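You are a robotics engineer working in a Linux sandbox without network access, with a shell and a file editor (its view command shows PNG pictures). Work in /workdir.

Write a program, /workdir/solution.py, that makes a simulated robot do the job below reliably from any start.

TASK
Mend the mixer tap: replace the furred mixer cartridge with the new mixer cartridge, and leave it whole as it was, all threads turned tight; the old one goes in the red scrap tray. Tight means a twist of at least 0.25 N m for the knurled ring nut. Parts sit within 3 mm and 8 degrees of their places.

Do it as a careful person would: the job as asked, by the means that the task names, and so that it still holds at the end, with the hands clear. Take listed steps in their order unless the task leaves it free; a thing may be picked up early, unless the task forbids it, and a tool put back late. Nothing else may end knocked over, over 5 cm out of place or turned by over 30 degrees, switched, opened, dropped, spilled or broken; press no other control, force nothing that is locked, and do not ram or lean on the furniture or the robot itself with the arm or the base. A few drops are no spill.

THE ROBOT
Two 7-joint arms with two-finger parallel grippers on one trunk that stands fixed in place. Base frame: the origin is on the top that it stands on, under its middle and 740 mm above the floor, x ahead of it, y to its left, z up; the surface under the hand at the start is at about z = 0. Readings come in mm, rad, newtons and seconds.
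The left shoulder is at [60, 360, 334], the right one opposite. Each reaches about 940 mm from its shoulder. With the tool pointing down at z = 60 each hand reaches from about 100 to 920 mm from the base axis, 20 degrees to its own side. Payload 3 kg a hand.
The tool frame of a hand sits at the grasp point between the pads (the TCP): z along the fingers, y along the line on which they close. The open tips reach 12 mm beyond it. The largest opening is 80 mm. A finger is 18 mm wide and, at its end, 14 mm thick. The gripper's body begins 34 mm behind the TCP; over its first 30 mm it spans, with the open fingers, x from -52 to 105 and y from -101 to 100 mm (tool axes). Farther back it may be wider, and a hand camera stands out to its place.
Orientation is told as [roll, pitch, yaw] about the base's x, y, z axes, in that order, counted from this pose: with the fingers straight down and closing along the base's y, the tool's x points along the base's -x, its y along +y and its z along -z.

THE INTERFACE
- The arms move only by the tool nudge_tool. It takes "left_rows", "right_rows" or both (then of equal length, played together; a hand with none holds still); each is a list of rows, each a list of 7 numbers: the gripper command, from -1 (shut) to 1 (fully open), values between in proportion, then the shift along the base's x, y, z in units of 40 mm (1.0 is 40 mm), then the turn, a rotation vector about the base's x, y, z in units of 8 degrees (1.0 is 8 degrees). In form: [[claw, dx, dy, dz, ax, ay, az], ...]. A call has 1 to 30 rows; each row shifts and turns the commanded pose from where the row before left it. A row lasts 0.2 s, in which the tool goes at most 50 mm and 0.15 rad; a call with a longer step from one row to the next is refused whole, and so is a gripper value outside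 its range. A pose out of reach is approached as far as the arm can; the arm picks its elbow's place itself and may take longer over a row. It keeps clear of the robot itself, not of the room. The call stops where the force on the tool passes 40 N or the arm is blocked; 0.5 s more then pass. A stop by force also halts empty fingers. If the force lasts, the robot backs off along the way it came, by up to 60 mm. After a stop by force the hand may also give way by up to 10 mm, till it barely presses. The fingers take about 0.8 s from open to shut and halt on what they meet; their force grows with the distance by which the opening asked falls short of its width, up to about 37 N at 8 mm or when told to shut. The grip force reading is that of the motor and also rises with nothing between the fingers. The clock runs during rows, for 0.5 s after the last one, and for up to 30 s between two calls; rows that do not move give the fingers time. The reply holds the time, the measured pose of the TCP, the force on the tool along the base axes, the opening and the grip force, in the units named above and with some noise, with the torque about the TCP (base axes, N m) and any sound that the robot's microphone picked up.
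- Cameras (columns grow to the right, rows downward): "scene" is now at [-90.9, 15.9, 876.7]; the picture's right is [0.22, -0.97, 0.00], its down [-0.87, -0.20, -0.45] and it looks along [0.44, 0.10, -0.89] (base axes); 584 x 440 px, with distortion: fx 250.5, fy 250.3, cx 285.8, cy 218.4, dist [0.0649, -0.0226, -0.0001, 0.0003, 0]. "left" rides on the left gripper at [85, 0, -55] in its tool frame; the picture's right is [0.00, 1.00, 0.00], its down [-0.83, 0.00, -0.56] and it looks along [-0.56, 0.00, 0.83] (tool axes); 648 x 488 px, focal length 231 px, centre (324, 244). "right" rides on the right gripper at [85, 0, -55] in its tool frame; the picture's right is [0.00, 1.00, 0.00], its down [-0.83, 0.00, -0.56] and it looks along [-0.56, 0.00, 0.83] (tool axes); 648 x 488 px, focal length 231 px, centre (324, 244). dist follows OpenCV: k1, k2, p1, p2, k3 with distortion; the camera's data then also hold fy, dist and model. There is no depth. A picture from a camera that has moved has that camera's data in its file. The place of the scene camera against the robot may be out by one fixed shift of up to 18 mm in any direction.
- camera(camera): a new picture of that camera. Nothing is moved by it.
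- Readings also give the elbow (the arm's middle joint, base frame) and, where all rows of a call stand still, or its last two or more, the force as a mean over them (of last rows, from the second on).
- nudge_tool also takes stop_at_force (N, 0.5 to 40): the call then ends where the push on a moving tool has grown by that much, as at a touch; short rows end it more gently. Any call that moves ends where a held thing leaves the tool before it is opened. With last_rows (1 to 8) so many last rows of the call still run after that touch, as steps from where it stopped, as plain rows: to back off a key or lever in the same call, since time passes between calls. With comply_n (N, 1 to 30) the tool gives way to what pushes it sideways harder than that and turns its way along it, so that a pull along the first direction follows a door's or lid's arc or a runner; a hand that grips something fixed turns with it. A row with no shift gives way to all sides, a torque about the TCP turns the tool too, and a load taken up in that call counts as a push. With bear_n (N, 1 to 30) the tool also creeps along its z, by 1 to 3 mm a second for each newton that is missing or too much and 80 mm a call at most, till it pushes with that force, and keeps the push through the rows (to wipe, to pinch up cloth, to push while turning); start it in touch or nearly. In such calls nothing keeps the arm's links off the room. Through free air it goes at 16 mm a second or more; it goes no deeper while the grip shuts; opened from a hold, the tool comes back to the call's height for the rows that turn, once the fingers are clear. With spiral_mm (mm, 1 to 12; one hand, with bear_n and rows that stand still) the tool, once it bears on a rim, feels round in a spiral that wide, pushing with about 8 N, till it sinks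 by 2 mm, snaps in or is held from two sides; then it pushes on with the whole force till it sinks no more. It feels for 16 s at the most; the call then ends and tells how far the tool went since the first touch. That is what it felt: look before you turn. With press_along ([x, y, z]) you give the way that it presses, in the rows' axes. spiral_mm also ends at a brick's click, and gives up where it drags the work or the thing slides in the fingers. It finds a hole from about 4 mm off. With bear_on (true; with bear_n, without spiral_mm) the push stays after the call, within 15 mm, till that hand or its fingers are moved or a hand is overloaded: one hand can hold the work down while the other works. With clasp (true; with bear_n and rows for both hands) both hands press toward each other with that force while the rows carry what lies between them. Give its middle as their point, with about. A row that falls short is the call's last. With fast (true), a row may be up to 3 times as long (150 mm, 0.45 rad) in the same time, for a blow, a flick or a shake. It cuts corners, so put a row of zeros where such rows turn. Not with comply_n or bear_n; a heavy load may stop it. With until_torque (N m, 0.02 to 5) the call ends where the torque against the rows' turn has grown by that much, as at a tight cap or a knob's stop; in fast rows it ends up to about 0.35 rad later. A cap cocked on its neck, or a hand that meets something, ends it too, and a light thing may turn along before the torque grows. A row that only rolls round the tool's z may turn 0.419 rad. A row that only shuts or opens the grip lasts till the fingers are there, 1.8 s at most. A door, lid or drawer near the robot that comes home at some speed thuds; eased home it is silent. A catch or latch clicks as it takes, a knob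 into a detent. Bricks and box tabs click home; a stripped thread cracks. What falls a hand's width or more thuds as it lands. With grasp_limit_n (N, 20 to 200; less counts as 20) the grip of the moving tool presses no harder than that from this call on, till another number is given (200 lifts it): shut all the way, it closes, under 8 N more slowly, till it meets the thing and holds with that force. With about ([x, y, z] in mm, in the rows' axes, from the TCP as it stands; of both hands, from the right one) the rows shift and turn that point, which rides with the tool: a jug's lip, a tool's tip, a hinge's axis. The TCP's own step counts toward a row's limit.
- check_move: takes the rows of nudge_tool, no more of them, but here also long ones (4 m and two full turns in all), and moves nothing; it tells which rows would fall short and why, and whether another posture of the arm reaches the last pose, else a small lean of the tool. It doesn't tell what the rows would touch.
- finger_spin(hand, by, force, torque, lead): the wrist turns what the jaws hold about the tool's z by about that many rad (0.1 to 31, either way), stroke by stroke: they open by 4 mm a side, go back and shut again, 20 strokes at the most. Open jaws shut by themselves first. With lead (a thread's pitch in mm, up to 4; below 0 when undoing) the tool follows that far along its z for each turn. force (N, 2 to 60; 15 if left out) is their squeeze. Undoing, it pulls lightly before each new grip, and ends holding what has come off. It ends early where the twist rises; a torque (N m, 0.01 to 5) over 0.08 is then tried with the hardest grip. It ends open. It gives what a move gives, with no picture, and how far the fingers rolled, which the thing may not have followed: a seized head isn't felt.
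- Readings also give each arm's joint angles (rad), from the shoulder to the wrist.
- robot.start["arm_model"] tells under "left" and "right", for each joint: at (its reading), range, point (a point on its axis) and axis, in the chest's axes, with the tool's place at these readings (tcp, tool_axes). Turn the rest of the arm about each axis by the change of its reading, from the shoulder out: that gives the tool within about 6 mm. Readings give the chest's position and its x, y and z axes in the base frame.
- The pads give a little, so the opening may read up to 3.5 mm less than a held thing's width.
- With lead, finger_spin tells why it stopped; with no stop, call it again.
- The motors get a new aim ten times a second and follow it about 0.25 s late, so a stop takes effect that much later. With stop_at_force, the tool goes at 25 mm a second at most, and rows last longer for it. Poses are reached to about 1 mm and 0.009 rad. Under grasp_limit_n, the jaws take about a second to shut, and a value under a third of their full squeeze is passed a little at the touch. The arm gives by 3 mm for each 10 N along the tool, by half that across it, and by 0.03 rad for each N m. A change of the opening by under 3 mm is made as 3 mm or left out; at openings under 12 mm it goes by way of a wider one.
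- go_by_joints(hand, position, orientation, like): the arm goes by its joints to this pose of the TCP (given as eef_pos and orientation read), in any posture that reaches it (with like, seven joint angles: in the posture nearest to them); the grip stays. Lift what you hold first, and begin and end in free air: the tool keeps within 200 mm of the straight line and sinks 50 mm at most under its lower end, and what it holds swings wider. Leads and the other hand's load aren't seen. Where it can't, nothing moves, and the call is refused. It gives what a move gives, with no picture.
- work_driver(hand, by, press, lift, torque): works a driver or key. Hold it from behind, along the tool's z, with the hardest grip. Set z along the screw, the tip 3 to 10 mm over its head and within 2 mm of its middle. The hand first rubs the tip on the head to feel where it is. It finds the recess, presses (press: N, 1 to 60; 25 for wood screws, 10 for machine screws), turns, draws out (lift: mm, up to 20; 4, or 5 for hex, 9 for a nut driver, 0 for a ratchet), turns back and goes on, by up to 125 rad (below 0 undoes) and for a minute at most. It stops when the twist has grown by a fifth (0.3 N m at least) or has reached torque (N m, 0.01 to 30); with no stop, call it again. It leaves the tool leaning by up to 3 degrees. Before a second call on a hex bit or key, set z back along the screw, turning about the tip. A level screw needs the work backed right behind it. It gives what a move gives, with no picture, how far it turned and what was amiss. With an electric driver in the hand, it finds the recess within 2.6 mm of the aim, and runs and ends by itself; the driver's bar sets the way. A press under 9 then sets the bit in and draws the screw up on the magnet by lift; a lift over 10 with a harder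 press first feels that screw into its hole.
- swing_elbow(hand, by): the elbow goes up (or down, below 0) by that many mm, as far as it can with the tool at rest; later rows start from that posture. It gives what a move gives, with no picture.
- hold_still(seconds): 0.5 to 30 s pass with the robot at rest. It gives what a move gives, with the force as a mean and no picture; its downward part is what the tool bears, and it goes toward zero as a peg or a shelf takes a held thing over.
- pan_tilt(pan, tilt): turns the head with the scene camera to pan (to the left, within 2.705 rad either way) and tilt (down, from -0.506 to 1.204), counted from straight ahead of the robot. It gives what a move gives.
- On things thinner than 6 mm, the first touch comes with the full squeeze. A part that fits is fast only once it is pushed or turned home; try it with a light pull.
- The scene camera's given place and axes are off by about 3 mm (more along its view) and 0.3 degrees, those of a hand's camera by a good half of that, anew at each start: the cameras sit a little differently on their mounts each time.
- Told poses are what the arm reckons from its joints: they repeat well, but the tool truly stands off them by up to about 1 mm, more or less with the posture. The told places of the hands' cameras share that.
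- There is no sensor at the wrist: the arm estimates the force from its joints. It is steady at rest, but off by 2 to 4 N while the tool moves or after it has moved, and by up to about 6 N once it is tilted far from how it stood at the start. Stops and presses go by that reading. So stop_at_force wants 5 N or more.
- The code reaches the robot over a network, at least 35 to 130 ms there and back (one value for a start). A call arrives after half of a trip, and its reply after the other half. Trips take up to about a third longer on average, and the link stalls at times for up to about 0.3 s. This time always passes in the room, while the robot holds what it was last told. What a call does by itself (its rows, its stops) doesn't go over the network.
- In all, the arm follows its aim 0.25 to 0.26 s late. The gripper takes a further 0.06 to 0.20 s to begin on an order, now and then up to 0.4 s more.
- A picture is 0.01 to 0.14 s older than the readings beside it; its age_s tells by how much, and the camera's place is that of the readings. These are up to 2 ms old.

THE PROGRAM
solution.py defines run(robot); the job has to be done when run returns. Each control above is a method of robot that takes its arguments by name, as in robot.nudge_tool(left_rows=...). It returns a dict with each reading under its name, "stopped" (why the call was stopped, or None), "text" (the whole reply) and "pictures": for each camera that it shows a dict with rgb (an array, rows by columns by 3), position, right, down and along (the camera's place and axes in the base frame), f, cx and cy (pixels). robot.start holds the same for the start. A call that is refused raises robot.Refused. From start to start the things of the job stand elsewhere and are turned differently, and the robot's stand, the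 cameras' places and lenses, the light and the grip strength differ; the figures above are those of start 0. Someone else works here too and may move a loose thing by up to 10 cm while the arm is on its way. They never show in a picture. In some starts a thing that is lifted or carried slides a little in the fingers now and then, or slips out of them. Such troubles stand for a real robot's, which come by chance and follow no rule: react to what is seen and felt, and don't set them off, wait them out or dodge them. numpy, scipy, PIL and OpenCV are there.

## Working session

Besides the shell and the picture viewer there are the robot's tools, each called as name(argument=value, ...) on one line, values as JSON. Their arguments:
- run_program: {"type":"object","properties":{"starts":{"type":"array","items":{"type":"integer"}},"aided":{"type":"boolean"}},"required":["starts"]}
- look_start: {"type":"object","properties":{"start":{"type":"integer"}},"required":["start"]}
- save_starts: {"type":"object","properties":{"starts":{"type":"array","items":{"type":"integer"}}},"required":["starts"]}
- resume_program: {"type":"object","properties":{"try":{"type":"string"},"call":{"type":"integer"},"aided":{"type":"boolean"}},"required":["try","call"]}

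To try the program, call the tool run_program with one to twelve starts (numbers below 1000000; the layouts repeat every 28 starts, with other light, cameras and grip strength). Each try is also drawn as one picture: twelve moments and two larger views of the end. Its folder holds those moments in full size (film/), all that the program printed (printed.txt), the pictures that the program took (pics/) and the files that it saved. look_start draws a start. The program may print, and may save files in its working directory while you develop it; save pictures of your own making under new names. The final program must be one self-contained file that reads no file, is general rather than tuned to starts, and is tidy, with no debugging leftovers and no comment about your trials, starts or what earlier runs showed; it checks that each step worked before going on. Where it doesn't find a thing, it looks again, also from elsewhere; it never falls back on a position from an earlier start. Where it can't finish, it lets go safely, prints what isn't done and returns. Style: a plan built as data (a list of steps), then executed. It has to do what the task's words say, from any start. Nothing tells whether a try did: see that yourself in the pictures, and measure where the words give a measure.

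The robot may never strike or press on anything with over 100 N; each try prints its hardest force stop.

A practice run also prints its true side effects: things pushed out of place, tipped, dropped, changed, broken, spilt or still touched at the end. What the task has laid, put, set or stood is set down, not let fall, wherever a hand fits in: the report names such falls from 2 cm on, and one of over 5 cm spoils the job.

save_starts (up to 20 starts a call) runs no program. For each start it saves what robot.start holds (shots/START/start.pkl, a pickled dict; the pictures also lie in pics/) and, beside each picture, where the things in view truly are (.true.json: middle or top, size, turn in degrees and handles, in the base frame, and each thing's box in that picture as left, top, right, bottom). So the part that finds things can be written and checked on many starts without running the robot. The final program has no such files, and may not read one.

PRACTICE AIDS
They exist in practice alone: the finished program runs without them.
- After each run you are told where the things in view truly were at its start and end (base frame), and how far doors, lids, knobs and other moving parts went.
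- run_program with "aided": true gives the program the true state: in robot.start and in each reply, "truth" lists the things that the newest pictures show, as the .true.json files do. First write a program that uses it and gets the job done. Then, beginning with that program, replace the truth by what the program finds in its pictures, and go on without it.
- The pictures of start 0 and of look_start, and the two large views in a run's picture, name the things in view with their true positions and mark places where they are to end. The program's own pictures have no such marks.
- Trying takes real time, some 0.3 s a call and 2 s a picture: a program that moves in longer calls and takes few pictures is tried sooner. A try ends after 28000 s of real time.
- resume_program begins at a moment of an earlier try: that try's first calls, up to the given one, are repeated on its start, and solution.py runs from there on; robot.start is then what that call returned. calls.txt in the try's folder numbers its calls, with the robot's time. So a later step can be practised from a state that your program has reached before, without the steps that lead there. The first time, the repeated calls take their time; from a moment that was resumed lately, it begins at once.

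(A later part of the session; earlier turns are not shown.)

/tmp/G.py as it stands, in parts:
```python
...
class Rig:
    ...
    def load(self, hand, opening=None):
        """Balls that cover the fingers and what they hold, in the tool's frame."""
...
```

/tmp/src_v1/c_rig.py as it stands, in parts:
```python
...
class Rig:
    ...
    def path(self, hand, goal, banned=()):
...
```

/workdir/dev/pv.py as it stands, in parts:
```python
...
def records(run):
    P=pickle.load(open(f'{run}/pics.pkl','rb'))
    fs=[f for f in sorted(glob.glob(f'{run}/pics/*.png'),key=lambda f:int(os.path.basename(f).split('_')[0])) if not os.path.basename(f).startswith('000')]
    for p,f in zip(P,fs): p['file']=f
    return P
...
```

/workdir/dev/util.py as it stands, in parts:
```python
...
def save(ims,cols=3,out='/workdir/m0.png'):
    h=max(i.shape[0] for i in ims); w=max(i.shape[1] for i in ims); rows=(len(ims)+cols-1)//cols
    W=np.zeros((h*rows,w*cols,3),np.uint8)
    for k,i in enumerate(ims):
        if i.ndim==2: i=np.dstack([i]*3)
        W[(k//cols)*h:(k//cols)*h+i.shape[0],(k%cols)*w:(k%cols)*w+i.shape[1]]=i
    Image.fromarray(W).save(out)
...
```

run_program(starts=[2,3,4,5,6,8,10,12,16,17,20,22], aided=true)

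```text
start 2: the program ran to its end; ended at 1075 s after 663 calls; force stops 0; side effects: none; picture: runs/036_start2/film.png
truly, at the start (base frame, mm): mixer tap middle [107.0, 174.0, 53.0], turned -79.0 degrees; new mixer cartridge middle [217.0, 409.0, 44.0], turned -92.0 degrees; tap lever middle [107.0, 174.0, 150.0], turned -79.0 degrees; chrome shroud middle [134.0, 179.0, 109.0], turned -79.0 degrees; red scrap tray top [300.0, -32.0, 4.0], turned -107.0 degrees; leaflet middle [462.0, 284.0, 133.0], turned -96.0 degrees; grey spares tray middle [219.0, 409.0, 6.0], turned -92.0 degrees; red scrap tray middle [300.0, -32.0, 15.0], turned -107.0 degrees
truly, at the end (base frame, mm): mixer tap middle [108.0, 174.0, 53.0], turned -79.0 degrees; stop ring middle [135.0, 179.0, 132.0], turned -76.0 degrees; tap lever middle [108.0, 172.0, 150.0], turned -77.0 degrees; knurled ring nut middle [135.0, 179.0, 108.0], turned -132.0 degrees; chrome shroud middle [135.0, 179.0, 109.0], turned -79.0 degrees; furred mixer cartridge middle [298.0, -32.0, 44.0], turned -107.0 degrees; red scrap tray top [300.0, -32.0, 4.0], turned -107.0 degrees
Trying to unscrew the ring nut: the nut has left the fingers.
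solution.py:1648: UserWarning: Gimbal lock detected. Setting third angle to zero since it is not possible to uniquely determine all angles.
  if not (self.rest(taker) and self.travel(giver, ours) and self.travel(taker, theirs)):
Trying to unscrew the ring nut: the nut has left the fingers.
The tap is mended.

start 3: the program ran to its end; ended at 1082 s after 686 calls; force stops 1, the hardest at 40 N; side effects: none; picture: runs/036_start3/film.png
truly, at the start (base frame, mm): mixer tap middle [83.0, 189.0, 53.0], turned -81.0 degrees; new mixer cartridge middle [251.0, 359.0, 44.0], turned -97.0 degrees; tap lever middle [83.0, 189.0, 150.0], turned -81.0 degrees; chrome shroud middle [110.0, 193.0, 109.0], turned -81.0 degrees; red scrap tray top [219.0, -38.0, 4.0], turned -102.0 degrees; leaflet middle [483.0, 152.0, 133.0], turned -77.0 degrees; grey spares tray middle [253.0, 359.0, 6.0], turned -97.0 degrees
truly, at the end (base frame, mm): mixer tap middle [83.0, 189.0, 53.0], turned -81.0 degrees; stop ring middle [111.0, 193.0, 132.0], turned -83.0 degrees; tap lever middle [83.0, 189.0, 150.0], turned -82.0 degrees; knurled ring nut middle [111.0, 193.0, 108.0], turned 95.0 degrees; chrome shroud middle [111.0, 193.0, 109.0], turned -82.0 degrees; furred mixer cartridge middle [220.0, -38.0, 44.0], turned -147.0 degrees; red scrap tray top [219.0, -38.0, 4.0], turned -102.0 degrees
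Trying to put the ring nut on: the nut has left the fingers.
Trying to put the ring nut on: the right arm was stopped on its way: stopped (right hand): the force on the tool passed its limit at 40 N (the readings are from after the stop); the commanded pose is now the measured one.
The tap is mended.

start 4: the program ran to its end; ended at 913 s after 606 calls; force stops 0; side effects: none; picture: runs/036_start4/film.png
truly, at the start (base frame, mm): mixer tap middle [136.0, -93.0, 53.0], turned 42.0 degrees; new mixer cartridge middle [-119.0, -174.0, 44.0], turned 48.0 degrees; tap lever middle [136.0, -93.0, 150.0], turned 42.0 degrees; chrome shroud middle [117.0, -73.0, 109.0], turned 42.0 degrees; red scrap tray top [232.0, 88.0, 4.0], turned 20.0 degrees
truly, at the end (base frame, mm): mixer tap middle [135.0, -91.0, 53.0], turned 42.0 degrees; tap lever middle [136.0, -92.0, 150.0], turned 42.0 degrees; chrome shroud middle [117.0, -71.0, 109.0], turned 42.0 degrees; furred mixer cartridge middle [234.0, 90.0, 44.0], turned 156.0 degrees; red scrap tray top [232.0, 88.0, 4.0], turned 20.0 degrees
The tap is mended.

start 5: the program ran to its end; ended at 795 s after 497 calls; force stops 0; side effects: none; picture: runs/036_start5/film.png
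truly, at the start (base frame, mm): mixer tap middle [106.0, 169.0, 53.0], turned -80.0 degrees; new mixer cartridge middle [216.0, 414.0, 44.0], turned -91.0 degrees; tap lever middle [105.0, 169.0, 150.0], turned -80.0 degrees; chrome shroud middle [133.0, 174.0, 109.0], turned -80.0 degrees; red scrap tray top [213.0, -27.0, 4.0], turned -91.0 degrees; leaflet middle [460.0, 148.0, 133.0], turned -77.0 degrees; grey spares tray middle [218.0, 414.0, 6.0], turned -91.0 degrees
truly, at the end (base frame, mm): mixer tap middle [106.0, 169.0, 53.0], turned -80.0 degrees; new mixer cartridge middle [132.0, 173.0, 114.0], turned -80.0 degrees; tap lever middle [105.0, 169.0, 150.0], turned -80.0 degrees; knurled ring nut middle [133.0, 174.0, 108.0], turned -19.0 degrees; chrome shroud middle [133.0, 174.0, 109.0], turned -80.0 degrees; furred mixer cartridge middle [212.0, -25.0, 44.0], turned -136.0 degrees; red scrap tray top [213.0, -26.0, 4.0], turned -91.0 degrees
The tap is mended.

start 6: the program ran to its end; ended at 973 s after 624 calls; force stops 0; side effects: none; picture: runs/036_start6/film.png
truly, at the start (base frame, mm): mixer tap middle [118.0, 190.0, 53.0], turned -90.0 degrees; new mixer cartridge middle [219.0, 414.0, 44.0], turned -84.0 degrees; tap lever middle [118.0, 190.0, 150.0], turned -90.0 degrees; chrome shroud middle [146.0, 190.0, 109.0], turned -90.0 degrees; red scrap tray top [232.0, -12.0, 4.0], turned -87.0 degrees; leaflet middle [470.0, 129.0, 133.0], turned -74.0 degrees; grey spares tray middle [221.0, 414.0, 6.0], turned -84.0 degrees
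truly, at the end (base frame, mm): mixer tap middle [119.0, 189.0, 53.0], turned -91.0 degrees; new mixer cartridge middle [145.0, 188.0, 114.0], turned -91.0 degrees; tap lever middle [118.0, 188.0, 150.0], turned -91.0 degrees; chrome shroud middle [146.0, 189.0, 109.0], turned -30.0 degrees; furred mixer cartridge middle [230.0, -12.0, 44.0], turned -132.0 degrees; red scrap tray top [232.0, -12.0, 4.0], turned -87.0 degrees
Trying to find the lug of the new cartridge: the new cartridge is not to be seen.
Trying to put the shroud on: the shroud is not to be seen.
The tap is mended.

start 8: the program ran to its end; ended at 1227 s after 670 calls; force stops 1, the hardest at 40 N; side effects: none; picture: runs/036_start8/film.png
truly, at the start (base frame, mm): mixer tap middle [164.0, 140.0, 53.0], turned -76.0 degrees; new mixer cartridge middle [248.0, 403.0, 44.0], turned -67.0 degrees; tap lever middle [163.0, 140.0, 150.0], turned -76.0 degrees; chrome shroud middle [191.0, 147.0, 109.0], turned -76.0 degrees; red scrap tray top [197.0, -37.0, 4.0], turned -89.0 degrees; leaflet middle [467.0, 87.0, 133.0], turned -80.0 degrees; grey spares tray middle [249.0, 403.0, 6.0], turned -67.0 degrees
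truly, at the end (base frame, mm): mixer tap middle [164.0, 139.0, 53.0], turned -76.0 degrees; tap lever middle [164.0, 140.0, 150.0], turned -78.0 degrees; chrome shroud middle [191.0, 146.0, 109.0], turned -72.0 degrees; furred mixer cartridge middle [197.0, -38.0, 44.0], turned -43.0 degrees; red scrap tray top [197.0, -37.0, 4.0], turned -89.0 degrees
Trying to take the lever off: the lever has left the fingers.
Trying to unscrew the ring nut: the nut has left the fingers.
Trying to put the lever on: the lever has left the fingers.
solution.py:1648: UserWarning: Gimbal lock detected. Setting third angle to zero since it is not possible to uniquely determine all angles.
  if not (self.rest(taker) and self.travel(giver, ours) and self.travel(taker, theirs)):
The tap is mended.

start 10: the program ran to its end; ended at 1588 s after 746 calls; force stops 0; side effects: none; picture: runs/036_start10/film.png
truly, at the start (base frame, mm): mixer tap middle [200.0, 176.0, 53.0], turned -70.0 degrees; new mixer cartridge middle [248.0, 378.0, 44.0], turned -66.0 degrees; tap lever middle [199.0, 176.0, 150.0], turned -70.0 degrees; chrome shroud middle [226.0, 186.0, 109.0], turned -70.0 degrees; red scrap tray top [198.0, -59.0, 4.0], turned -128.0 degrees; leaflet middle [488.0, 221.0, 133.0], turned -90.0 degrees; grey spares tray middle [249.0, 379.0, 6.0], turned -66.0 degrees; red scrap tray middle [198.0, -59.0, 15.0], turned -128.0 degrees
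truly, at the end (base frame, mm): mixer tap middle [200.0, 176.0, 53.0], turned -71.0 degrees; stop ring middle [226.0, 186.0, 132.0], turned -71.0 degrees; tap lever middle [199.0, 176.0, 150.0], turned -71.0 degrees; knurled ring nut middle [226.0, 185.0, 108.0], turned 149.0 degrees; chrome shroud middle [226.0, 185.0, 109.0], turned -71.0 degrees; furred mixer cartridge middle [198.0, -57.0, 44.0], turned -128.0 degrees; red scrap tray top [198.0, -59.0, 4.0], turned -128.0 degrees
Trying to take the lever off: the lever is not to be seen.
Trying to unscrew the ring nut: the nut has left the fingers.
The tap is mended.

start 12: the program ran to its end; ended at 800 s after 531 calls; force stops 0; side effects: none; picture: runs/036_start12/film.png
truly, at the start (base frame, mm): mixer tap middle [141.0, 129.0, 53.0], turned -88.0 degrees; new mixer cartridge middle [267.0, 320.0, 44.0], turned -75.0 degrees; tap lever middle [141.0, 129.0, 150.0], turned -88.0 degrees; chrome shroud middle [169.0, 130.0, 109.0], turned -88.0 degrees; red scrap tray top [279.0, -105.0, 4.0], turned -93.0 degrees; leaflet middle [477.0, 88.0, 133.0], turned -85.0 degrees; grey spares tray middle [268.0, 321.0, 6.0], turned -75.0 degrees
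truly, at the end (base frame, mm): mixer tap middle [142.0, 129.0, 53.0], turned -88.0 degrees; new mixer cartridge middle [167.0, 130.0, 114.0], turned -87.0 degrees; tap lever middle [140.0, 129.0, 150.0], turned -87.0 degrees; chrome shroud middle [169.0, 130.0, 109.0], turned -90.0 degrees; furred mixer cartridge middle [279.0, -105.0, 44.0], turned -93.0 degrees; red scrap tray top [280.0, -105.0, 4.0], turned -93.0 degrees
Trying to put the shroud on: the shroud is not to be seen.
The tap is mended.

start 16: the program ran to its end; ended at 879 s after 586 calls; force stops 0; side effects: none; picture: runs/036_start16/film.png
truly, at the start (base frame, mm): mixer tap middle [96.0, 194.0, 53.0], turned -64.0 degrees; new mixer cartridge middle [210.0, 421.0, 44.0], turned -89.0 degrees; tap lever middle [95.0, 194.0, 150.0], turned -64.0 degrees; chrome shroud middle [120.0, 206.0, 109.0], turned -64.0 degrees; red scrap tray top [223.0, -31.0, 4.0], turned -82.0 degrees; leaflet middle [460.0, 209.0, 133.0], turned -89.0 degrees; grey spares tray middle [212.0, 421.0, 6.0], turned -89.0 degrees
truly, at the end (base frame, mm): mixer tap middle [96.0, 194.0, 53.0], turned -64.0 degrees; new mixer cartridge middle [119.0, 206.0, 114.0], turned -64.0 degrees; tap lever middle [95.0, 195.0, 150.0], turned -65.0 degrees; chrome shroud middle [121.0, 206.0, 109.0], turned -64.0 degrees; furred mixer cartridge middle [221.0, -30.0, 44.0], turned -126.0 degrees; red scrap tray top [223.0, -31.0, 4.0], turned -82.0 degrees
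The tap is mended.

start 17: the program ran to its end; ended at 820 s after 537 calls; force stops 0; side effects: none; picture: runs/036_start17/film.png
truly, at the start (base frame, mm): mixer tap middle [418.0, -81.0, 53.0], turned 86.0 degrees; new mixer cartridge middle [406.0, -246.0, 44.0], turned 104.0 degrees; tap lever middle [418.0, -81.0, 150.0], turned 86.0 degrees; chrome shroud middle [390.0, -79.0, 109.0], turned 86.0 degrees; red scrap tray top [429.0, 203.0, 4.0], turned 90.0 degrees; grey spares tray middle [404.0, -246.0, 6.0], turned 104.0 degrees; red scrap tray middle [429.0, 203.0, 15.0], turned 90.0 degrees
truly, at the end (base frame, mm): mixer tap middle [417.0, -81.0, 53.0], turned 86.0 degrees; tap lever middle [418.0, -81.0, 150.0], turned 86.0 degrees; chrome shroud middle [390.0, -79.0, 109.0], turned 80.0 degrees; furred mixer cartridge middle [432.0, 203.0, 44.0], turned 91.0 degrees; red scrap tray top [429.0, 203.0, 4.0], turned 90.0 degrees
Trying to take the stop ring off: the ring has left the fingers.
Trying to put the ring nut on: the nut is not to be seen.
Trying to put the shroud on: the shroud has left the fingers.
The tap is mended.

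start 20: the program ran to its end; ended at 936 s after 595 calls; force stops 0; side effects: none; picture: runs/036_start20/film.png
truly, at the start (base frame, mm): mixer tap middle [200.0, 135.0, 53.0], turned -97.0 degrees; new mixer cartridge middle [268.0, 361.0, 44.0], turned -59.0 degrees; tap lever middle [200.0, 135.0, 150.0], turned -97.0 degrees; chrome shroud middle [228.0, 131.0, 109.0], turned -97.0 degrees; red scrap tray top [234.0, -51.0, 4.0], turned -84.0 degrees; leaflet middle [464.0, 125.0, 133.0], turned -89.0 degrees; grey spares tray middle [270.0, 362.0, 6.0], turned -59.0 degrees
truly, at the end (base frame, mm): mixer tap middle [200.0, 134.0, 53.0], turned -97.0 degrees; tap lever middle [200.0, 135.0, 150.0], turned -97.0 degrees; chrome shroud middle [228.0, 131.0, 109.0], turned 53.0 degrees; furred mixer cartridge middle [234.0, -50.0, 44.0], turned -129.0 degrees; red scrap tray top [234.0, -51.0, 4.0], turned -84.0 degrees
Trying to put the shroud on: the shroud is not to be seen.
The tap is mended.

start 22: the program ran to its end; ended at 748 s after 510 calls; force stops 0; side effects: none; picture: runs/036_start22/film.png
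truly, at the start (base frame, mm): mixer tap middle [532.0, 45.0, 53.0], turned 72.0 degrees; new mixer cartridge middle [408.0, -174.0, 44.0], turned 81.0 degrees; tap lever middle [533.0, 45.0, 150.0], turned 72.0 degrees; chrome shroud middle [506.0, 54.0, 109.0], turned 72.0 degrees; red scrap tray top [440.0, 272.0, 4.0], turned 76.0 degrees; red scrap tray middle [440.0, 272.0, 15.0], turned 76.0 degrees; grey spares tray middle [406.0, -174.0, 6.0], turned 81.0 degrees; leaflet middle [193.0, 10.0, 133.0], turned 82.0 degrees
truly, at the end (base frame, mm): mixer tap middle [531.0, 45.0, 53.0], turned 72.0 degrees; new mixer cartridge middle [507.0, 53.0, 114.0], turned 72.0 degrees; tap lever middle [532.0, 44.0, 150.0], turned 72.0 degrees; chrome shroud middle [505.0, 54.0, 109.0], turned 72.0 degrees; furred mixer cartridge middle [442.0, 271.0, 44.0], turned 121.0 degrees; red scrap tray top [440.0, 272.0, 4.0], turned 76.0 degrees
The tap is mended.
```

```bash
cd /workdir; for r in 3 8; do echo "== $r"; grep -v "      fit\|      search\|PIC" runs/036_start$r/log.txt | grep -B4 -A2 "passed its limit" | tr -s ' ' | cut -c1-230 | head -14; done; for r in 6 12 20 17 10; do echo "== $r"; grep -B7 "^FAILED.*not to be seen" runs/036_start$r/log.txt | tr -s ' ' | cut -c1-200;  grep "examine" runs/036_start$r/log.txt | cut -c1-120 | head -12; done
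```

```text
== 3
>> pick_up nut
#339 go_by l -> t595.3 p[474.1 -92.2 345.6] o[ 1.6 -1.09 -16.1 ] F[ 1.3 0.9 -0.4] M-0.06 w72.4 q[ 0.76 0.19 0.08 1.79 -0.05 1.16 0.58] 
#340 go_by l -> t597.9 p[313.8 315.2 763.4] o[ 0.17 -0.06 -55.98] F[ 1.6 2.3 -3. ] M-0.05 w72.4 q[ 0.18 -0.45 -0. 1.3 -0.01 2.29 -0.8 ] 
#341 go_by r -> t601.5 p[ 404.8 -599.7 456.8] o[ 89.09 34.78 149.31] F[-1.1 -1.6 1.4] M-0.04 w72.6 q[-1.4 -0.57 1.16 2.39 -1. 1.49 -2.05] 
#342 go_by r -> t602.5 p[ 412.1 -601.8 432.8] o[ 86.92 28.71 150.52] F[-3.7 4.5 7.3] M-0.16 w63.1 q[-1.41 -0.53 1.18 2.4 -1.01 1.45 -2.11] STOP stopped (right hand): the force on the tool passed its limit at 40 N (the readings are
FAILED Failure('the right arm was stopped on its way: stopped (right hand): the force on the tool passed its limit at 40 N (the readings are from after the stop); the commanded pose is now the measured one') ['install:1838', 'fetc
===== put the ring nut on
>> pick_up nut
== 8
#365 nudge r g0 d[ 0. 0. -76.87] r[0. 0. 0.] n20 stop_at_force=9 -> t709.9 p[192.2 146.4 139.3] o[ 0.06 0.11 114.59] F[ 2.5 0.5 -1. ] M0.11 w48.3 
 sight_held in hand [ 1.61 0.39 19.68] ERR nut: 0.5 -2.3 0.6 0.0 tilt 0 0.5s
 sight [191.4 146.4 0.0 h-165.5 t0.0] moved 0.5 ERR tap: 0.7 -0.2 0.0 0.5 tilt 0 0.1s
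#367 nudge r g0 d[-0.68 1.67 -0.37] r[ 0.08 -0. 0.15] n1 -> t711.4 p[191. 148.1 139. ] o[ 0.06 0.11 114.59] F[ 2.4 2.7 -0.1] M0.11 w48.3 
#368 nudge r g0 d[ 0. 0. -18.53] r[0. 0. 0.] n5 stop_at_force=7.0 -> t713.0 p[190.4 146.3 123.7] o[ 0.11 0. 114.99] F[ 2.5 0.6 -0.5] M0.13 w48.3 STOP stopped in row 5 (right hand): the force on the tool passed its limit at 40 N (t
#369 nudge r g0 d[ 0. 0. -3.23] r[0. 0. 0.] n1 stop_at_force=7.0 -> t714.1 p[190.4 146.3 123.7] o[ 0.11 -0.11 114.99] F[3.1 0.5 1.2] M0.15 w48.3 STOP stopped in row 1 (right hand): the force on the tool changed by as much as was a
#370 nudge r g0 d[ 0.31 0.05 -0.6 ] r[0. 0. 0.] n1 -> t714.9 p[190.4 146.3 123.7] o[ 0.11 0. 114.99] F[ 0.7 -3.1 2.8] M0.1 w48.3 
== 6
#221 go_by l -> t363.5 p[-195.2 802. 703.4] o[ 0. -0.23 74.2 ] F[ 0.8 -1.6 0.4] M0.15 w80.1 q[-2.02 0.24 -0.11 0.72 0.04 2.18 -0.81] 
#222 go_by r -> t366.0 p[245.8 350.9 179.8] o[ 0.23 -24.92 119.98] F[ 1.3 -1.1 -0.1] M-0.11 w47.6 q[ 0.7 0.75 0.67 1.68 -0.17 0.56 -0.8 ] 
 get_to True right side -60 lean 25 merit 70 at [215.4 403.0 4.0 h0.0 t0.0] 0.1s
#224 PIC right tap(146,189,0,h-180,t0) new c(220,414,4,h-174,t0) lever(420,-188,0,h-240,t0) shrou(280,211,0,h-210,t0) scrap(232,-12,0,h-177,t0) grey (221,414,0,h-174,t0) leafl(470,129,0,h-164,t0)
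 search [225.4 403.0 4.0 h32.4 t0.0] s0.85
 fit [215.4 403.0 4.0 h0.0 t0.0] -> [213.2 407.2 4.0 h16.3 t0.0] q0.18 
 fit [225.4 403.0 4.0 h32.4 t0.0] -> [223.9 406.6 4.0 h22.6 t0.0] q0.27 
FAILED Failure('the new cartridge is not to be seen') ['find_lug:1266', 'sight:1202']
--
 search [280.3 211.0 0.0 h150.0 t0.0] s1.44
 fit [280.3 211.0 0.0 h150.0 t0.0] -> [280.1 210.8 0.0 h150.0 t0.0] q0.83 
 fit [280.3 211.0 0.0 h150.0 t0.0] -> [280.1 210.8 0.0 h150.0 t0.0] q0.83 
 sight [280.1 210.8 0.0 h150.0 t0.0] moved 0.3 ERR shroud: 0.1 -0.2 0.0 0.0 tilt 0 0.3s
#469 nudge r g79 d[ 0. 0. -87.7] r[0. 0. 0.] n22 stop_at_force=9 -> t786.3 p[280.6 211. 50.8] o[-0.11 -0.11 49.9 ] F[0.7 0.9 1.8] M-0.08 w79.0 
#470 PIC right tap(146,189,0,h-181,t0) new c(146,188,75,h-181,t0) ring(300,131,0,h30,t0) lever(420,-188,0,h-240,t0) shrou(284,246,0,h-210,t0) old c(231,-13,4,h-222,t0) scrap(232,-12,0,h-177,t0) leafl(
 fit [280.1 210.8 0.0 h150.0 t0.0] -> [284.2 207.8 0.0 h150.0 t0.0] q0.14 
FAILED Failure('the shroud is not to be seen') ['install:1838', 'fetch:1516', 'pick_up:1416', 'line_up:1377', 'sight:1202']
    examine near [215.4 403.0 0.0 h0.0 t0.0] -> [221.4 414.3 3.6 h6.1 t0.1] up1.00 score 1.79 17.7s
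== 12
 search [298.6 29.8 0.0 h-90.0 t0.0] s1.42
 fit [299.2 29.8 0.0 h-90.0 t0.0] -> [298.8 29.9 0.0 h-90.0 t0.0] q0.90 
 fit [298.6 29.8 0.0 h-90.0 t0.0] -> [298.8 29.9 0.0 h-90.0 t0.0] q0.90 
 sight [298.8 29.9 0.0 h-90.0 t0.0] moved 0.4 ERR shroud: -0.2 -0.1 0.0 0.0 tilt 0 0.2s
#399 nudge r g79 d[ 0. 0. -88.] r[0. 0. 0.] n23 stop_at_force=9 -> t627.1 p[299.5 29.8 51.9] o[ 0. 0. 129.89] F[ 1.5 1.9 -0.2] M-0.01 w78.3 
#400 PIC right tap(169,130,0,h-178,t0) new c(168,130,75,h-178,t0) lever(441,-270,0,h-210,t0) shrou(303,60,0,h-92,t0) old c(280,-105,4,h-183,t0) scrap(280,-105,0,h-183,t0) leafl(477,88,0,h-175,t0) grey
 fit [298.8 29.9 0.0 h-90.0 t0.0] -> [296.7 33.7 0.0 h-90.0 t0.0] q0.11 
FAILED Failure('the shroud is not to be seen') ['install:1838', 'fetch:1516', 'pick_up:1416', 'line_up:1377', 'sight:1202']
== 20
>> pick_up shroud
#380 go_by r -> t644.6 p[256.7 274.1 138.3] o[ 0.23 0. -149.89] F[ 1.8 -1.3 2.4] M-0.03 w66.1 q[ 1.23 0.58 0.05 1.76 -0.04 0.81 -2.37] 
 get_to True right side -120 lean 0 merit 36 at [257.2 273.8 0.0 h150.0 t0.0] 0.1s
#382 PIC right tap(227,131,0,h-187,t0) new c(227,131,75,h-187,t0) ring(321,-169,0,h34,t0) lever(539,-209,0,h90,t0) nut(228,131,99,h-131,t0) shrou(257,277,-3,h-213,t14) old c(235,-51,4,h-219,t0) scrap(
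 search [256.5 272.6 0.0 h150.0 t0.0] s1.01
 fit [257.2 273.8 0.0 h150.0 t0.0] -> [255.5 270.3 0.0 h150.0 t0.0] q0.32 
 fit [256.5 272.6 0.0 h150.0 t0.0] -> [255.5 270.3 0.0 h150.0 t0.0] q0.31 
FAILED Failure('the shroud is not to be seen') ['install:1838', 'fetch:1516', 'pick_up:1411', 'hover:1365', 'sight:1202']
    examine near [257.2 273.8 0.0 h0.0 t0.0] -> [259.1 280.5 6.2 h-3.0 t14.9] up0.97 score 1.52 8.6s
== 17
 search [620.8 -51.0 -0.0 h-150.0 t0.0] s1.15
 fit [620.2 -50.3 -0.0 h-150.0 t0.0] -> [619.6 -50.2 -0.0 h-150.0 t0.0] q0.85 
 fit [620.8 -51.0 -0.0 h-150.0 t0.0] -> [619.6 -50.2 -0.0 h-150.0 t0.0] q0.86 
 sight [619.6 -50.2 -0.0 h-150.0 t0.0] moved 0.5 ERR nut: 0.6 0.8 -0.0 0.0 tilt 0 0.4s
#251 nudge l g72 d[ 0. 0. -90.3] r[0. 0. 0.] n23 stop_at_force=9 -> t405.3 p[620.1 -50.4 38.1] o[ -0.11 0. 150. ] F[1. 0.7 1.6] M-0.02 w72.6 
#252 PIC left tap(390,-79,0,h-4,t0) new c(390,-79,75,h-4,t0) ring(603,-143,0,h-178,t180) lever(539,49,0,h30,t0) nut(663,-93,0,h-72,t0) shrou(540,-212,0,h0,t0) old c(431,203,4,h1,t0) scrap(429,203,0,h0
 fit [619.6 -50.2 -0.0 h-150.0 t0.0] -> [619.6 -50.2 -0.0 h-150.0 t0.0] q0.00 
FAILED Failure('the nut is not to be seen') ['install:1838', 'fetch:1516', 'pick_up:1416', 'line_up:1377', 'sight:1202']
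    examine near [600.4 -149.8 0.0 h0.0 t0.0] -> [603.1 -142.2 -0.8 h91.3 t0.6] up1.00 score 1.82 16.0s
    examine near [540.5 -210.5 0.0 h0.0 t0.0] -> [541.4 -211.2 -1.0 h3.0 t0.5] up1.00 score 1.92 9.3s
== 10
#51 nudge r g72 d[ 0. 0. 109.23] r[0. 0. 0.] n6 -> t81.2 p[380.4 -68.7 125.2] o[-1.72 1.66 40.11] F[ 4.1 -0.8 -2. ] M-0.09 w71.7 
#52 PIC right tap(226,185,0,h-160,t0) new c(249,379,4,h-156,t0) lever(372,-60,110,h-120,t2) shrou(226,186,93,h-160,t0) scrap(198,-59,0,h-218,t0) leafl(488,221,0,h-180,t0)
 search [403.8 -56.9 0.0 h-118.2 t0.0] s0.73
 fit [380.0 -70.0 0.0 h-120.0 t0.0] -> [377.8 -68.5 0.0 h-122.1 t0.0] q0.11 
 fit [403.8 -56.9 0.0 h-118.2 t0.0] -> [403.0 -58.6 0.0 h-116.8 t0.0] q0.16 
 fit [403.8 -56.9 0.0 h-122.2 t0.0] -> [403.5 -57.8 0.0 h-124.4 t0.0] q0.11 
 fit [403.8 -56.9 0.0 h-114.2 t0.0] -> [403.1 -58.6 0.0 h-116.8 t0.0] q0.17 
FAILED Failure('the lever is not to be seen') ['lay_aside:1821', 'park:1496', 'sight:1202']
    examine near [380.0 -70.0 0.0 h0.0 t0.0] -> [335.4 -51.0 -0.8 h-143.6 t1.4] up1.00 score 1.12 31.4s
    examine near [335.1 -51.1 0.0 h0.0 t0.0] -> [334.8 -50.4 -0.1 h-144.3 t1.1] up1.00 score 1.30 24.8s
    examine near [320.0 -50.0 0.0 h0.0 t0.0] -> [333.2 -51.5 -0.6 h-143.2 t1.8] up1.00 score 1.32 36.8s
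    examine near [333.7 -51.7 0.0 h0.0 t0.0] -> [334.6 -50.1 -0.4 h-144.6 t2.0] up1.00 score 1.33 28.1s
    examine near [270.0 -90.0 0.0 h0.0 t0.0] -> [235.5 -94.5 35.4 h29.8 t81.7] up0.14 score 0.99 32.8s
    examine near [245.2 -104.3 0.0 h0.0 t0.0] -> [235.8 -102.5 29.7 h42.8 t86.2] up-0.07 score 0.82 26.5s
    examine near [390.0 20.0 0.0 h0.0 t0.0] -> [390.7 75.2 36.8 h-72.3 t88.9] up0.02 score 1.02 37.9s
    examine near [404.7 75.1 0.0 h0.0 t0.0] -> [404.4 52.6 37.7 h77.9 t89.3] up-0.01 score 1.08 32.9s
    examine near [430.0 70.0 0.0 h0.0 t0.0] -> [454.4 71.3 56.1 h-126.1 t89.9] up0.00 score 0.85 38.3s
    examine near [390.0 120.0 0.0 h0.0 t0.0] -> [419.1 145.7 39.7 h-104.4 t87.7] up-0.04 score 1.02 36.0s
    examine near [405.1 145.4 0.0 h0.0 t0.0] -> [400.6 168.3 30.0 h139.4 t81.4] up0.15 score 0.86 35.0s
    examine near [550.0 20.0 0.0 h0.0 t0.0] -> [587.7 36.1 60.9 h62.3 t55.6] up-0.56 score 0.73 32.3s
```

View /workdir/runs/036_start8/film.png

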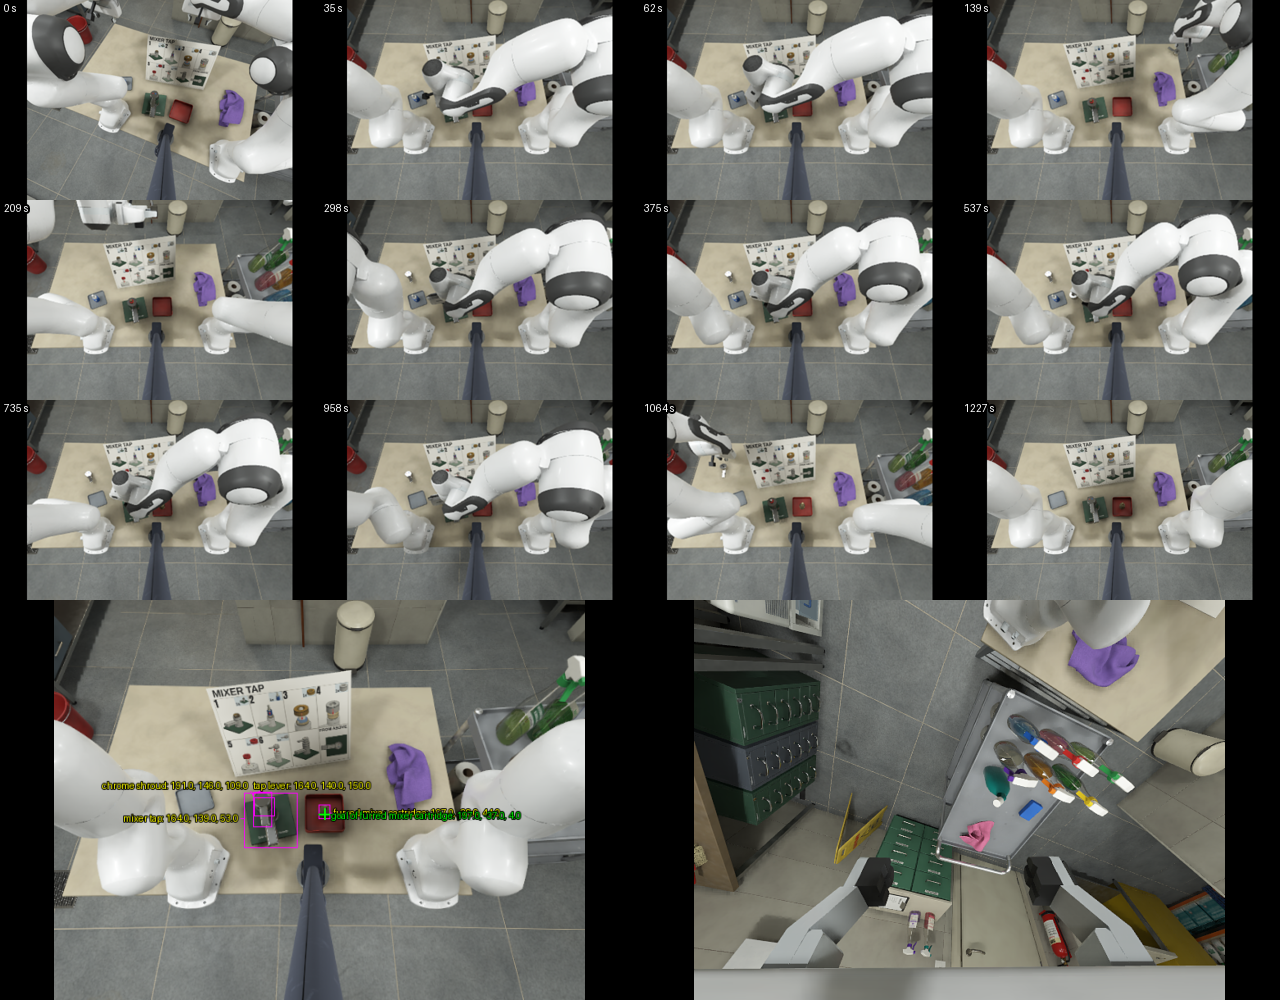

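```bash
cd /workdir; grep -v "      fit\|      search" runs/036_start10/log.txt | sed -n '/take the lever off/,/FAILED/p' | tail -22 | tr -s ' ' | cut -c1-190; grep -v "      fit\|      search" runs/036_start20/log.txt | sed -n '/take the shroud off/,/=====/p' | tail -12 | tr -s ' ' | cut -c1-250;  grep -v "      fit\|      search\|PIC" runs/036_start3/log.txt | grep -B16 -A8 "^#342" | tr -s ' ' | cut -c1-160; cat > /tmp/t.py <<'EOF'
import sys; sys.path.insert(0,'dev')
from pv import *
ims=[]
for r,n in (('036_start10',47),('036_start10',52),('036_start3',0)):
    p=[p for p in records('runs/'+r) if p['n']>=n][0]; ims.append(load(p['file'])['rgb'][::-1,::-1] if p['cam']!='scene' else load(p['file'])['rgb'])
save(ims,3)
EOF
python3 /tmp/t.py
```

```text
 sight [226.4 185.8 0.0 h-160.5 t0.0] moved 0.4 ERR tap: 0.6 0.4 0.0 -0.5 tilt 0 0.5s
#374 nudge r g66 d[ 0. 0. -70.9] r[0. 0. 0.] n18 stop_at_force=9 -> t1039.5 p[226. 185.3 144.7] o[-0.11 0. 34.72] F[ 3.1 -0.5 1.3] M0.09 w66.1 
#375 PIC right tap(226,185,0,h-160,t0) new c(249,379,4,h-156,t0) ring(399,-130,0,h-30,t0) lever(334,-51,0,h-143,t0) nut(226,186,103,h-216,t0) shrou(321,50,0,h-30,t0) old c(225,186,75,h-160,t
 sight [226.2 185.9 0.0 h-160.5 t0.0] moved 0.3 ERR tap: 0.3 0.5 0.0 -0.5 tilt 0 0.1s
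#376 nudge r g66 d[ 0.1 0.36 -0.42] r[ 0.06 0.04 -0.11] n1 -> t1040.4 p[225.8 186.5 144.6] o[-0.11 0. 34.72] F[ 2.7 -0.9 1.2] M0.28 w66.1 
#377 nudge r g66 d[ 0.22 -0.36 -0.36] r[ 0.06 0.04 -0.11] n1 -> t1041.2 p[226.2 185.8 144. ] o[ 0.23 -0.29 34.43] F[ 2.1 -1.4 2.2] M0.18 w66.1 
#378 nudge r g66 d[-0.02 0.06 -0. ] r[-0.21 0.06 0.06] n1 -> t1041.9 p[225.9 185.7 143.7] o[ 0.23 -0.17 34.43] F[ 2.1 -1.5 2.1] M0.18 w66.1 
#379 nudge r g66 d[0.16 0.12 0.18] r[-0.17 0.01 0.06] n1 -> t1042.7 p[226.7 185.9 143.8] o[-0.23 0.11 34.43] F[ 1.3 -1.9 2. ] M-0.04 w66.1 
#380 nudge r g66 d[ 0. 0. -21.8] r[0. 0. 0.] n6 stop_at_force=9 -> t1044.5 p[226.5 186.6 122. ] o[-0.23 0.11 34.43] F[2.2 1.7 2.9] M0.07 w66.1 
#381 nudge r g66 d[-0.2 -0.42 -0. ] r[ 0.15 -0.07 -63.9 ] n8 -> t1046.7 p[226.5 185.1 121.9] o[ -0.23 0.17 -29.68] F[ 4.2 -0.1 1.8] M0.06 w66.1 
#382 nudge r g66 d[-0.2 0.48 0.06] r[ 0.07 -0.16 0.13] n1 -> t1047.4 p[226.6 185. 121.9] o[ 0.11 -0.17 -29.51] F[ 3.7 -0.8 0.8] M0.08 w66.1 
#383 nudge r g66 d[-0.26 0.54 0.06] r[-0.01 0.12 0.02] n1 -> t1048.2 p[226.5 186.4 122.3] o[ 0.11 -0.17 -29.51] F[ 4.2 -0.1 0.9] M0.16 w66.1 
#384 nudge r g66 d[-0.2 -0.3 -0.18] r[-0.01 0.12 0.02] n1 -> t1048.9 p[225.3 186. 121.8] o[ 0.11 -0.17 -29.51] F[ 4. -0.1 1.1] M0.06 w66.1 
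#385 nudge r g0 d[0. 0. 0.] r[0. 0. 0.] n1 -> t1050.4 p[225.3 185.9 121.9] o[ 0. 0.4 -29.11] F[0.2 0.5 1.5] M0.06 w48.5 
#386 nudge r g0 d[0. 0. 0.53] r[ 0. 0. 128.] n16 -> t1054.2 p[225.7 185.7 122.2] o[-0.11 0.17 98.72] F[ 2. -1.5 3.2] M-0.02 w48.5 
#387 nudge r g0 d[ 0. 0. 10.] r[0. 0. 0.] n3 stop_at_force=8 -> t1055.3 p[225.4 185.5 131.6] o[-0.06 0.17 98.61] F[ 5.5 -2.4 -0.5] M0.05 w48.5 
#388 nudge r g0 d[ 0. 0. 35.] r[0. 0. 0.] n9 -> t1057.7 p[226.2 186.2 167.5] o[-0.06 0.17 98.61] F[ 4.8 -0.2 -1.1] M0.01 w48.5 
#389 nudge r g0 d[ 0. 0. 47.5] r[0. 0. 0.] n3 -> t1058.8 p[225.4 185.6 214.1] o[-0.06 0.17 98.61] F[ 3.3 1.2 -1.6] M-0.02 w48.5 
>> park
#390 nudge r g0 d[ 137.25 -157.84 0. ] r[ -0.01 -0.03 -24.71] n11 -> t1062.8 p[363.2 28.6 214.8] o[ 0.23 0.4 73.91] F[ 2.7 -0.1 2.1] M0.06 w48.5 
#391 nudge r g0 d[ 137.25 -157.84 -125.7 ] r[ -0.01 -0.03 -24.71] n13 -> t1066.0 p[ 501.7 -128.8 88.8] o[ 0.29 0.11 49.1 ] F[ 0.5 -0.4 0.4] M0.09 w36.2 STOP stopped in row 13 (right hand): t
FAILED Failure('the nut has left the fingers') ['lay_aside:1821', 'park:1484', 'get_to:1074', 'reach:1061', 'push_on:857', 'step:850', 'call:817']
 get_to True right side -50 lean 0 merit 15 at [260.0 270.0 0.0 h0.0 t0.0] 0.1s
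#92 PIC right tap(227,132,0,h-187,t0) new c(269,362,4,h-149,t0) lever(539,-209,0,h90,t0) shrou(259,270,66,h-212,t0) scrap(234,-51,0,h-174,t0) grey (270,362,0,h-149,t0) leafl(464,125,0,h-179,t0)
 sight_held in hand [ 1.42 -0.15 31.8 ] ERR shroud: 1.8 -1.6 0.8 0.0 tilt 0 0.4s
>> set_down
#93 nudge r g0 d[ -0.4 1.72 -36.81] r[-0.15 0.18 -0.07] n2 -> t162.7 p[259.7 271.1 61.5] o[ 0.63 0.11 130.12] F[ 2. -0.4 2.1] M0.1 w54.6 
#94 nudge r g0 d[ 0. 0. -36.71] r[0. 0. 0.] n10 stop_at_force=7.0 -> t164.7 p[260. 271.2 44.3] o[ 0.63 0.11 130.12] F[0. 0.3 2.9] M0.09 w54.6 STOP stopped in row 7 (right hand): the force on the tool changed by as much as was asked; the commanded pos
#95 nudge r g0 d[ 0. 0. -19.51] r[0. 0. 0.] n5 stop_at_force=7.0 -> t165.9 p[259.8 271.4 44.2] o[ 0.34 0.06 130. ] F[2. 0.9 2.5] M0.04 w54.6 STOP stopped in row 3 (right hand): the force on the tool changed by as much as was asked; the commanded pose
#96 nudge r g79 d[0. 0. 0.] r[0. 0. 0.] n1 -> t167.1 p[259.8 271.4 44.1] o[ 0.34 0.06 130. ] F[2. 0.7 2.3] M0.05 w78.6 
#97 nudge r g79 d[ 0. 0. 97.69] r[0. 0. 0.] n5 -> t168.8 p[259.4 270.8 141.6] o[ 0.34 0.06 129.89] F[2.7 1.2 0.8] M0.05 w78.6 
#98 PIC right tap(227,132,0,h-187,t0) new c(269,362,4,h-149,t0) lever(539,-209,0,h90,t0) nut(228,131,99,h-187,t0) shrou(257,277,-3,h-213,t14) scrap(234,-51,0,h-174,t0) grey (270,362,0,h-149,t0) leafl(464,125,0,h-179,t0)
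 sight [257.2 273.8 0.0 h150.0 t0.0] moved 4.8 ERR shroud: 0.2 -3.2 3.0 0.0 tilt 14 0.3s
===== unscrew the ring nut
>> park
#330 nudge l g0 d[-129.45 -211.31 -392.51] r[ 77.56 -54.15 -54.61] n24 -> t580.3 p[ 321.4 -189.9 86.7] o[-0.34 0.11 -0.23] F[ 1. 4.6 -0.5] M0.02 w48.4 
 get_to True left side 180 lean 0 merit 23 at [320.0 -190.0 0.0 h0.0 t0.0] 0.1s
 sight_held in hand [-0.12 0.53 17.72] ERR nut: -0.5 0.5 3.0 0.0 tilt 1 0.5s
>> set_down
#333 nudge l g0 d[ -0.88 -0.38 -38.98] r[0.22 0.05 0.04] n2 -> t581.9 p[ 319.8 -190.2 47.8] o[ 0.11 0.11 -0.11] F[1.7 1.7 0.4] M0.05 w48.4 
#334 nudge l g0 d[ 0. 0. -37.08] r[0. 0. 0.] n10 stop_at_force=7.0 -> t584.5 p[ 320.5 -191.2 20. ] o[-0.17 0.11 -0.17] F[-0.5 1.4 -0.9] M-0.01 w48.4 STOP stoppe
#335 nudge l g0 d[ 0. 0. -9.28] r[0. 0. 0.] n3 stop_at_force=7.0 -> t585.6 p[ 320.3 -190.5 19.8] o[-0.17 0.11 -0.17] F[ 0.8 1.2 -0.6] M-0.03 w48.4 STOP stopped 
#336 nudge l g72 d[0. 0. 0.] r[0. 0. 0.] n1 -> t586.7 p[ 320.3 -190.5 19.7] o[-0.17 0.11 -0.17] F[ 0.6 1.1 -1.4] M-0.08 w72.4 
#337 nudge l g72 d[ 0. 0. 108.02] r[0. 0. 0.] n6 -> t588.5 p[ 319.8 -190. 128.3] o[-0.17 0.11 -0.17] F[ 1.1 1.7 -3.6] M-0.29 w72.4 
 sight [322.0 -192.5 0.0 h-0.0 t0.0] moved 3.3 ERR nut: 1.0 0.5 0.0 0.0 tilt 0 0.4s
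===== put the ring nut on
>> pick_up nut
#339 go_by l -> t595.3 p[474.1 -92.2 345.6] o[ 1.6 -1.09 -16.1 ] F[ 1.3 0.9 -0.4] M-0.06 w72.4 q[ 0.76 0.19 0.08 1.79 -0.05 1.16 0.58] 
#340 go_by l -> t597.9 p[313.8 315.2 763.4] o[ 0.17 -0.06 -55.98] F[ 1.6 2.3 -3. ] M-0.05 w72.4 q[ 0.18 -0.45 -0. 1.3 -0.01 2.29 -0.8 ] 
#341 go_by r -> t601.5 p[ 404.8 -599.7 456.8] o[ 89.09 34.78 149.31] F[-1.1 -1.6 1.4] M-0.04 w72.6 q[-1.4 -0.57 1.16 2.39 -1. 1.49 -2.05] 
#342 go_by r -> t602.5 p[ 412.1 -601.8 432.8] o[ 86.92 28.71 150.52] F[-3.7 4.5 7.3] M-0.16 w63.1 q[-1.41 -0.53 1.18 2.4 -1.01 1.45 -2.11] STOP stopped (right h
FAILED Failure('the right arm was stopped on its way: stopped (right hand): the force on the tool passed its limit at 40 N (the readings are from after the stop
===== put the ring nut on
>> pick_up nut
#343 go_by l -> t608.8 p[477.5 149.9 623. ] o[ 0.29 0.11 -39.48] F[ 1.1 1.8 -0.6] M0.15 w72.4 q[ 0.46 -0.18 0.01 1.51 -0. 1.81 -0.22] 
#344 go_by l -> t612.1 p[ 321.9 -193. 127.8] o[ 0.11 0.11 -0.11] F[ 0.3 0.2 -1.3] M0.02 w72.4 q[ 1.11 0.47 0.02 1.98 -0.01 0.69 1.13] 
 get_to True left side 180 lean 0 merit 25 at [322.0 -192.5 0.0 h-0.0 t0.0] 0.1s
 sight [321.8 -192.8 0.0 h-0.0 t0.0] moved 0.3 ERR nut: 0.8 0.2 0.0 0.0 tilt 0 0.5s
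#347 nudge l g72 d[ 0. 0. -90.3] r[0. 0. 0.] n23 stop_at_force=9 -> t617.9 p[ 322.4 -193. 38.6] o[ 0. 0.11 -0.11] F[ 2.2 2. -2.8] M0.06 w72.4 
```

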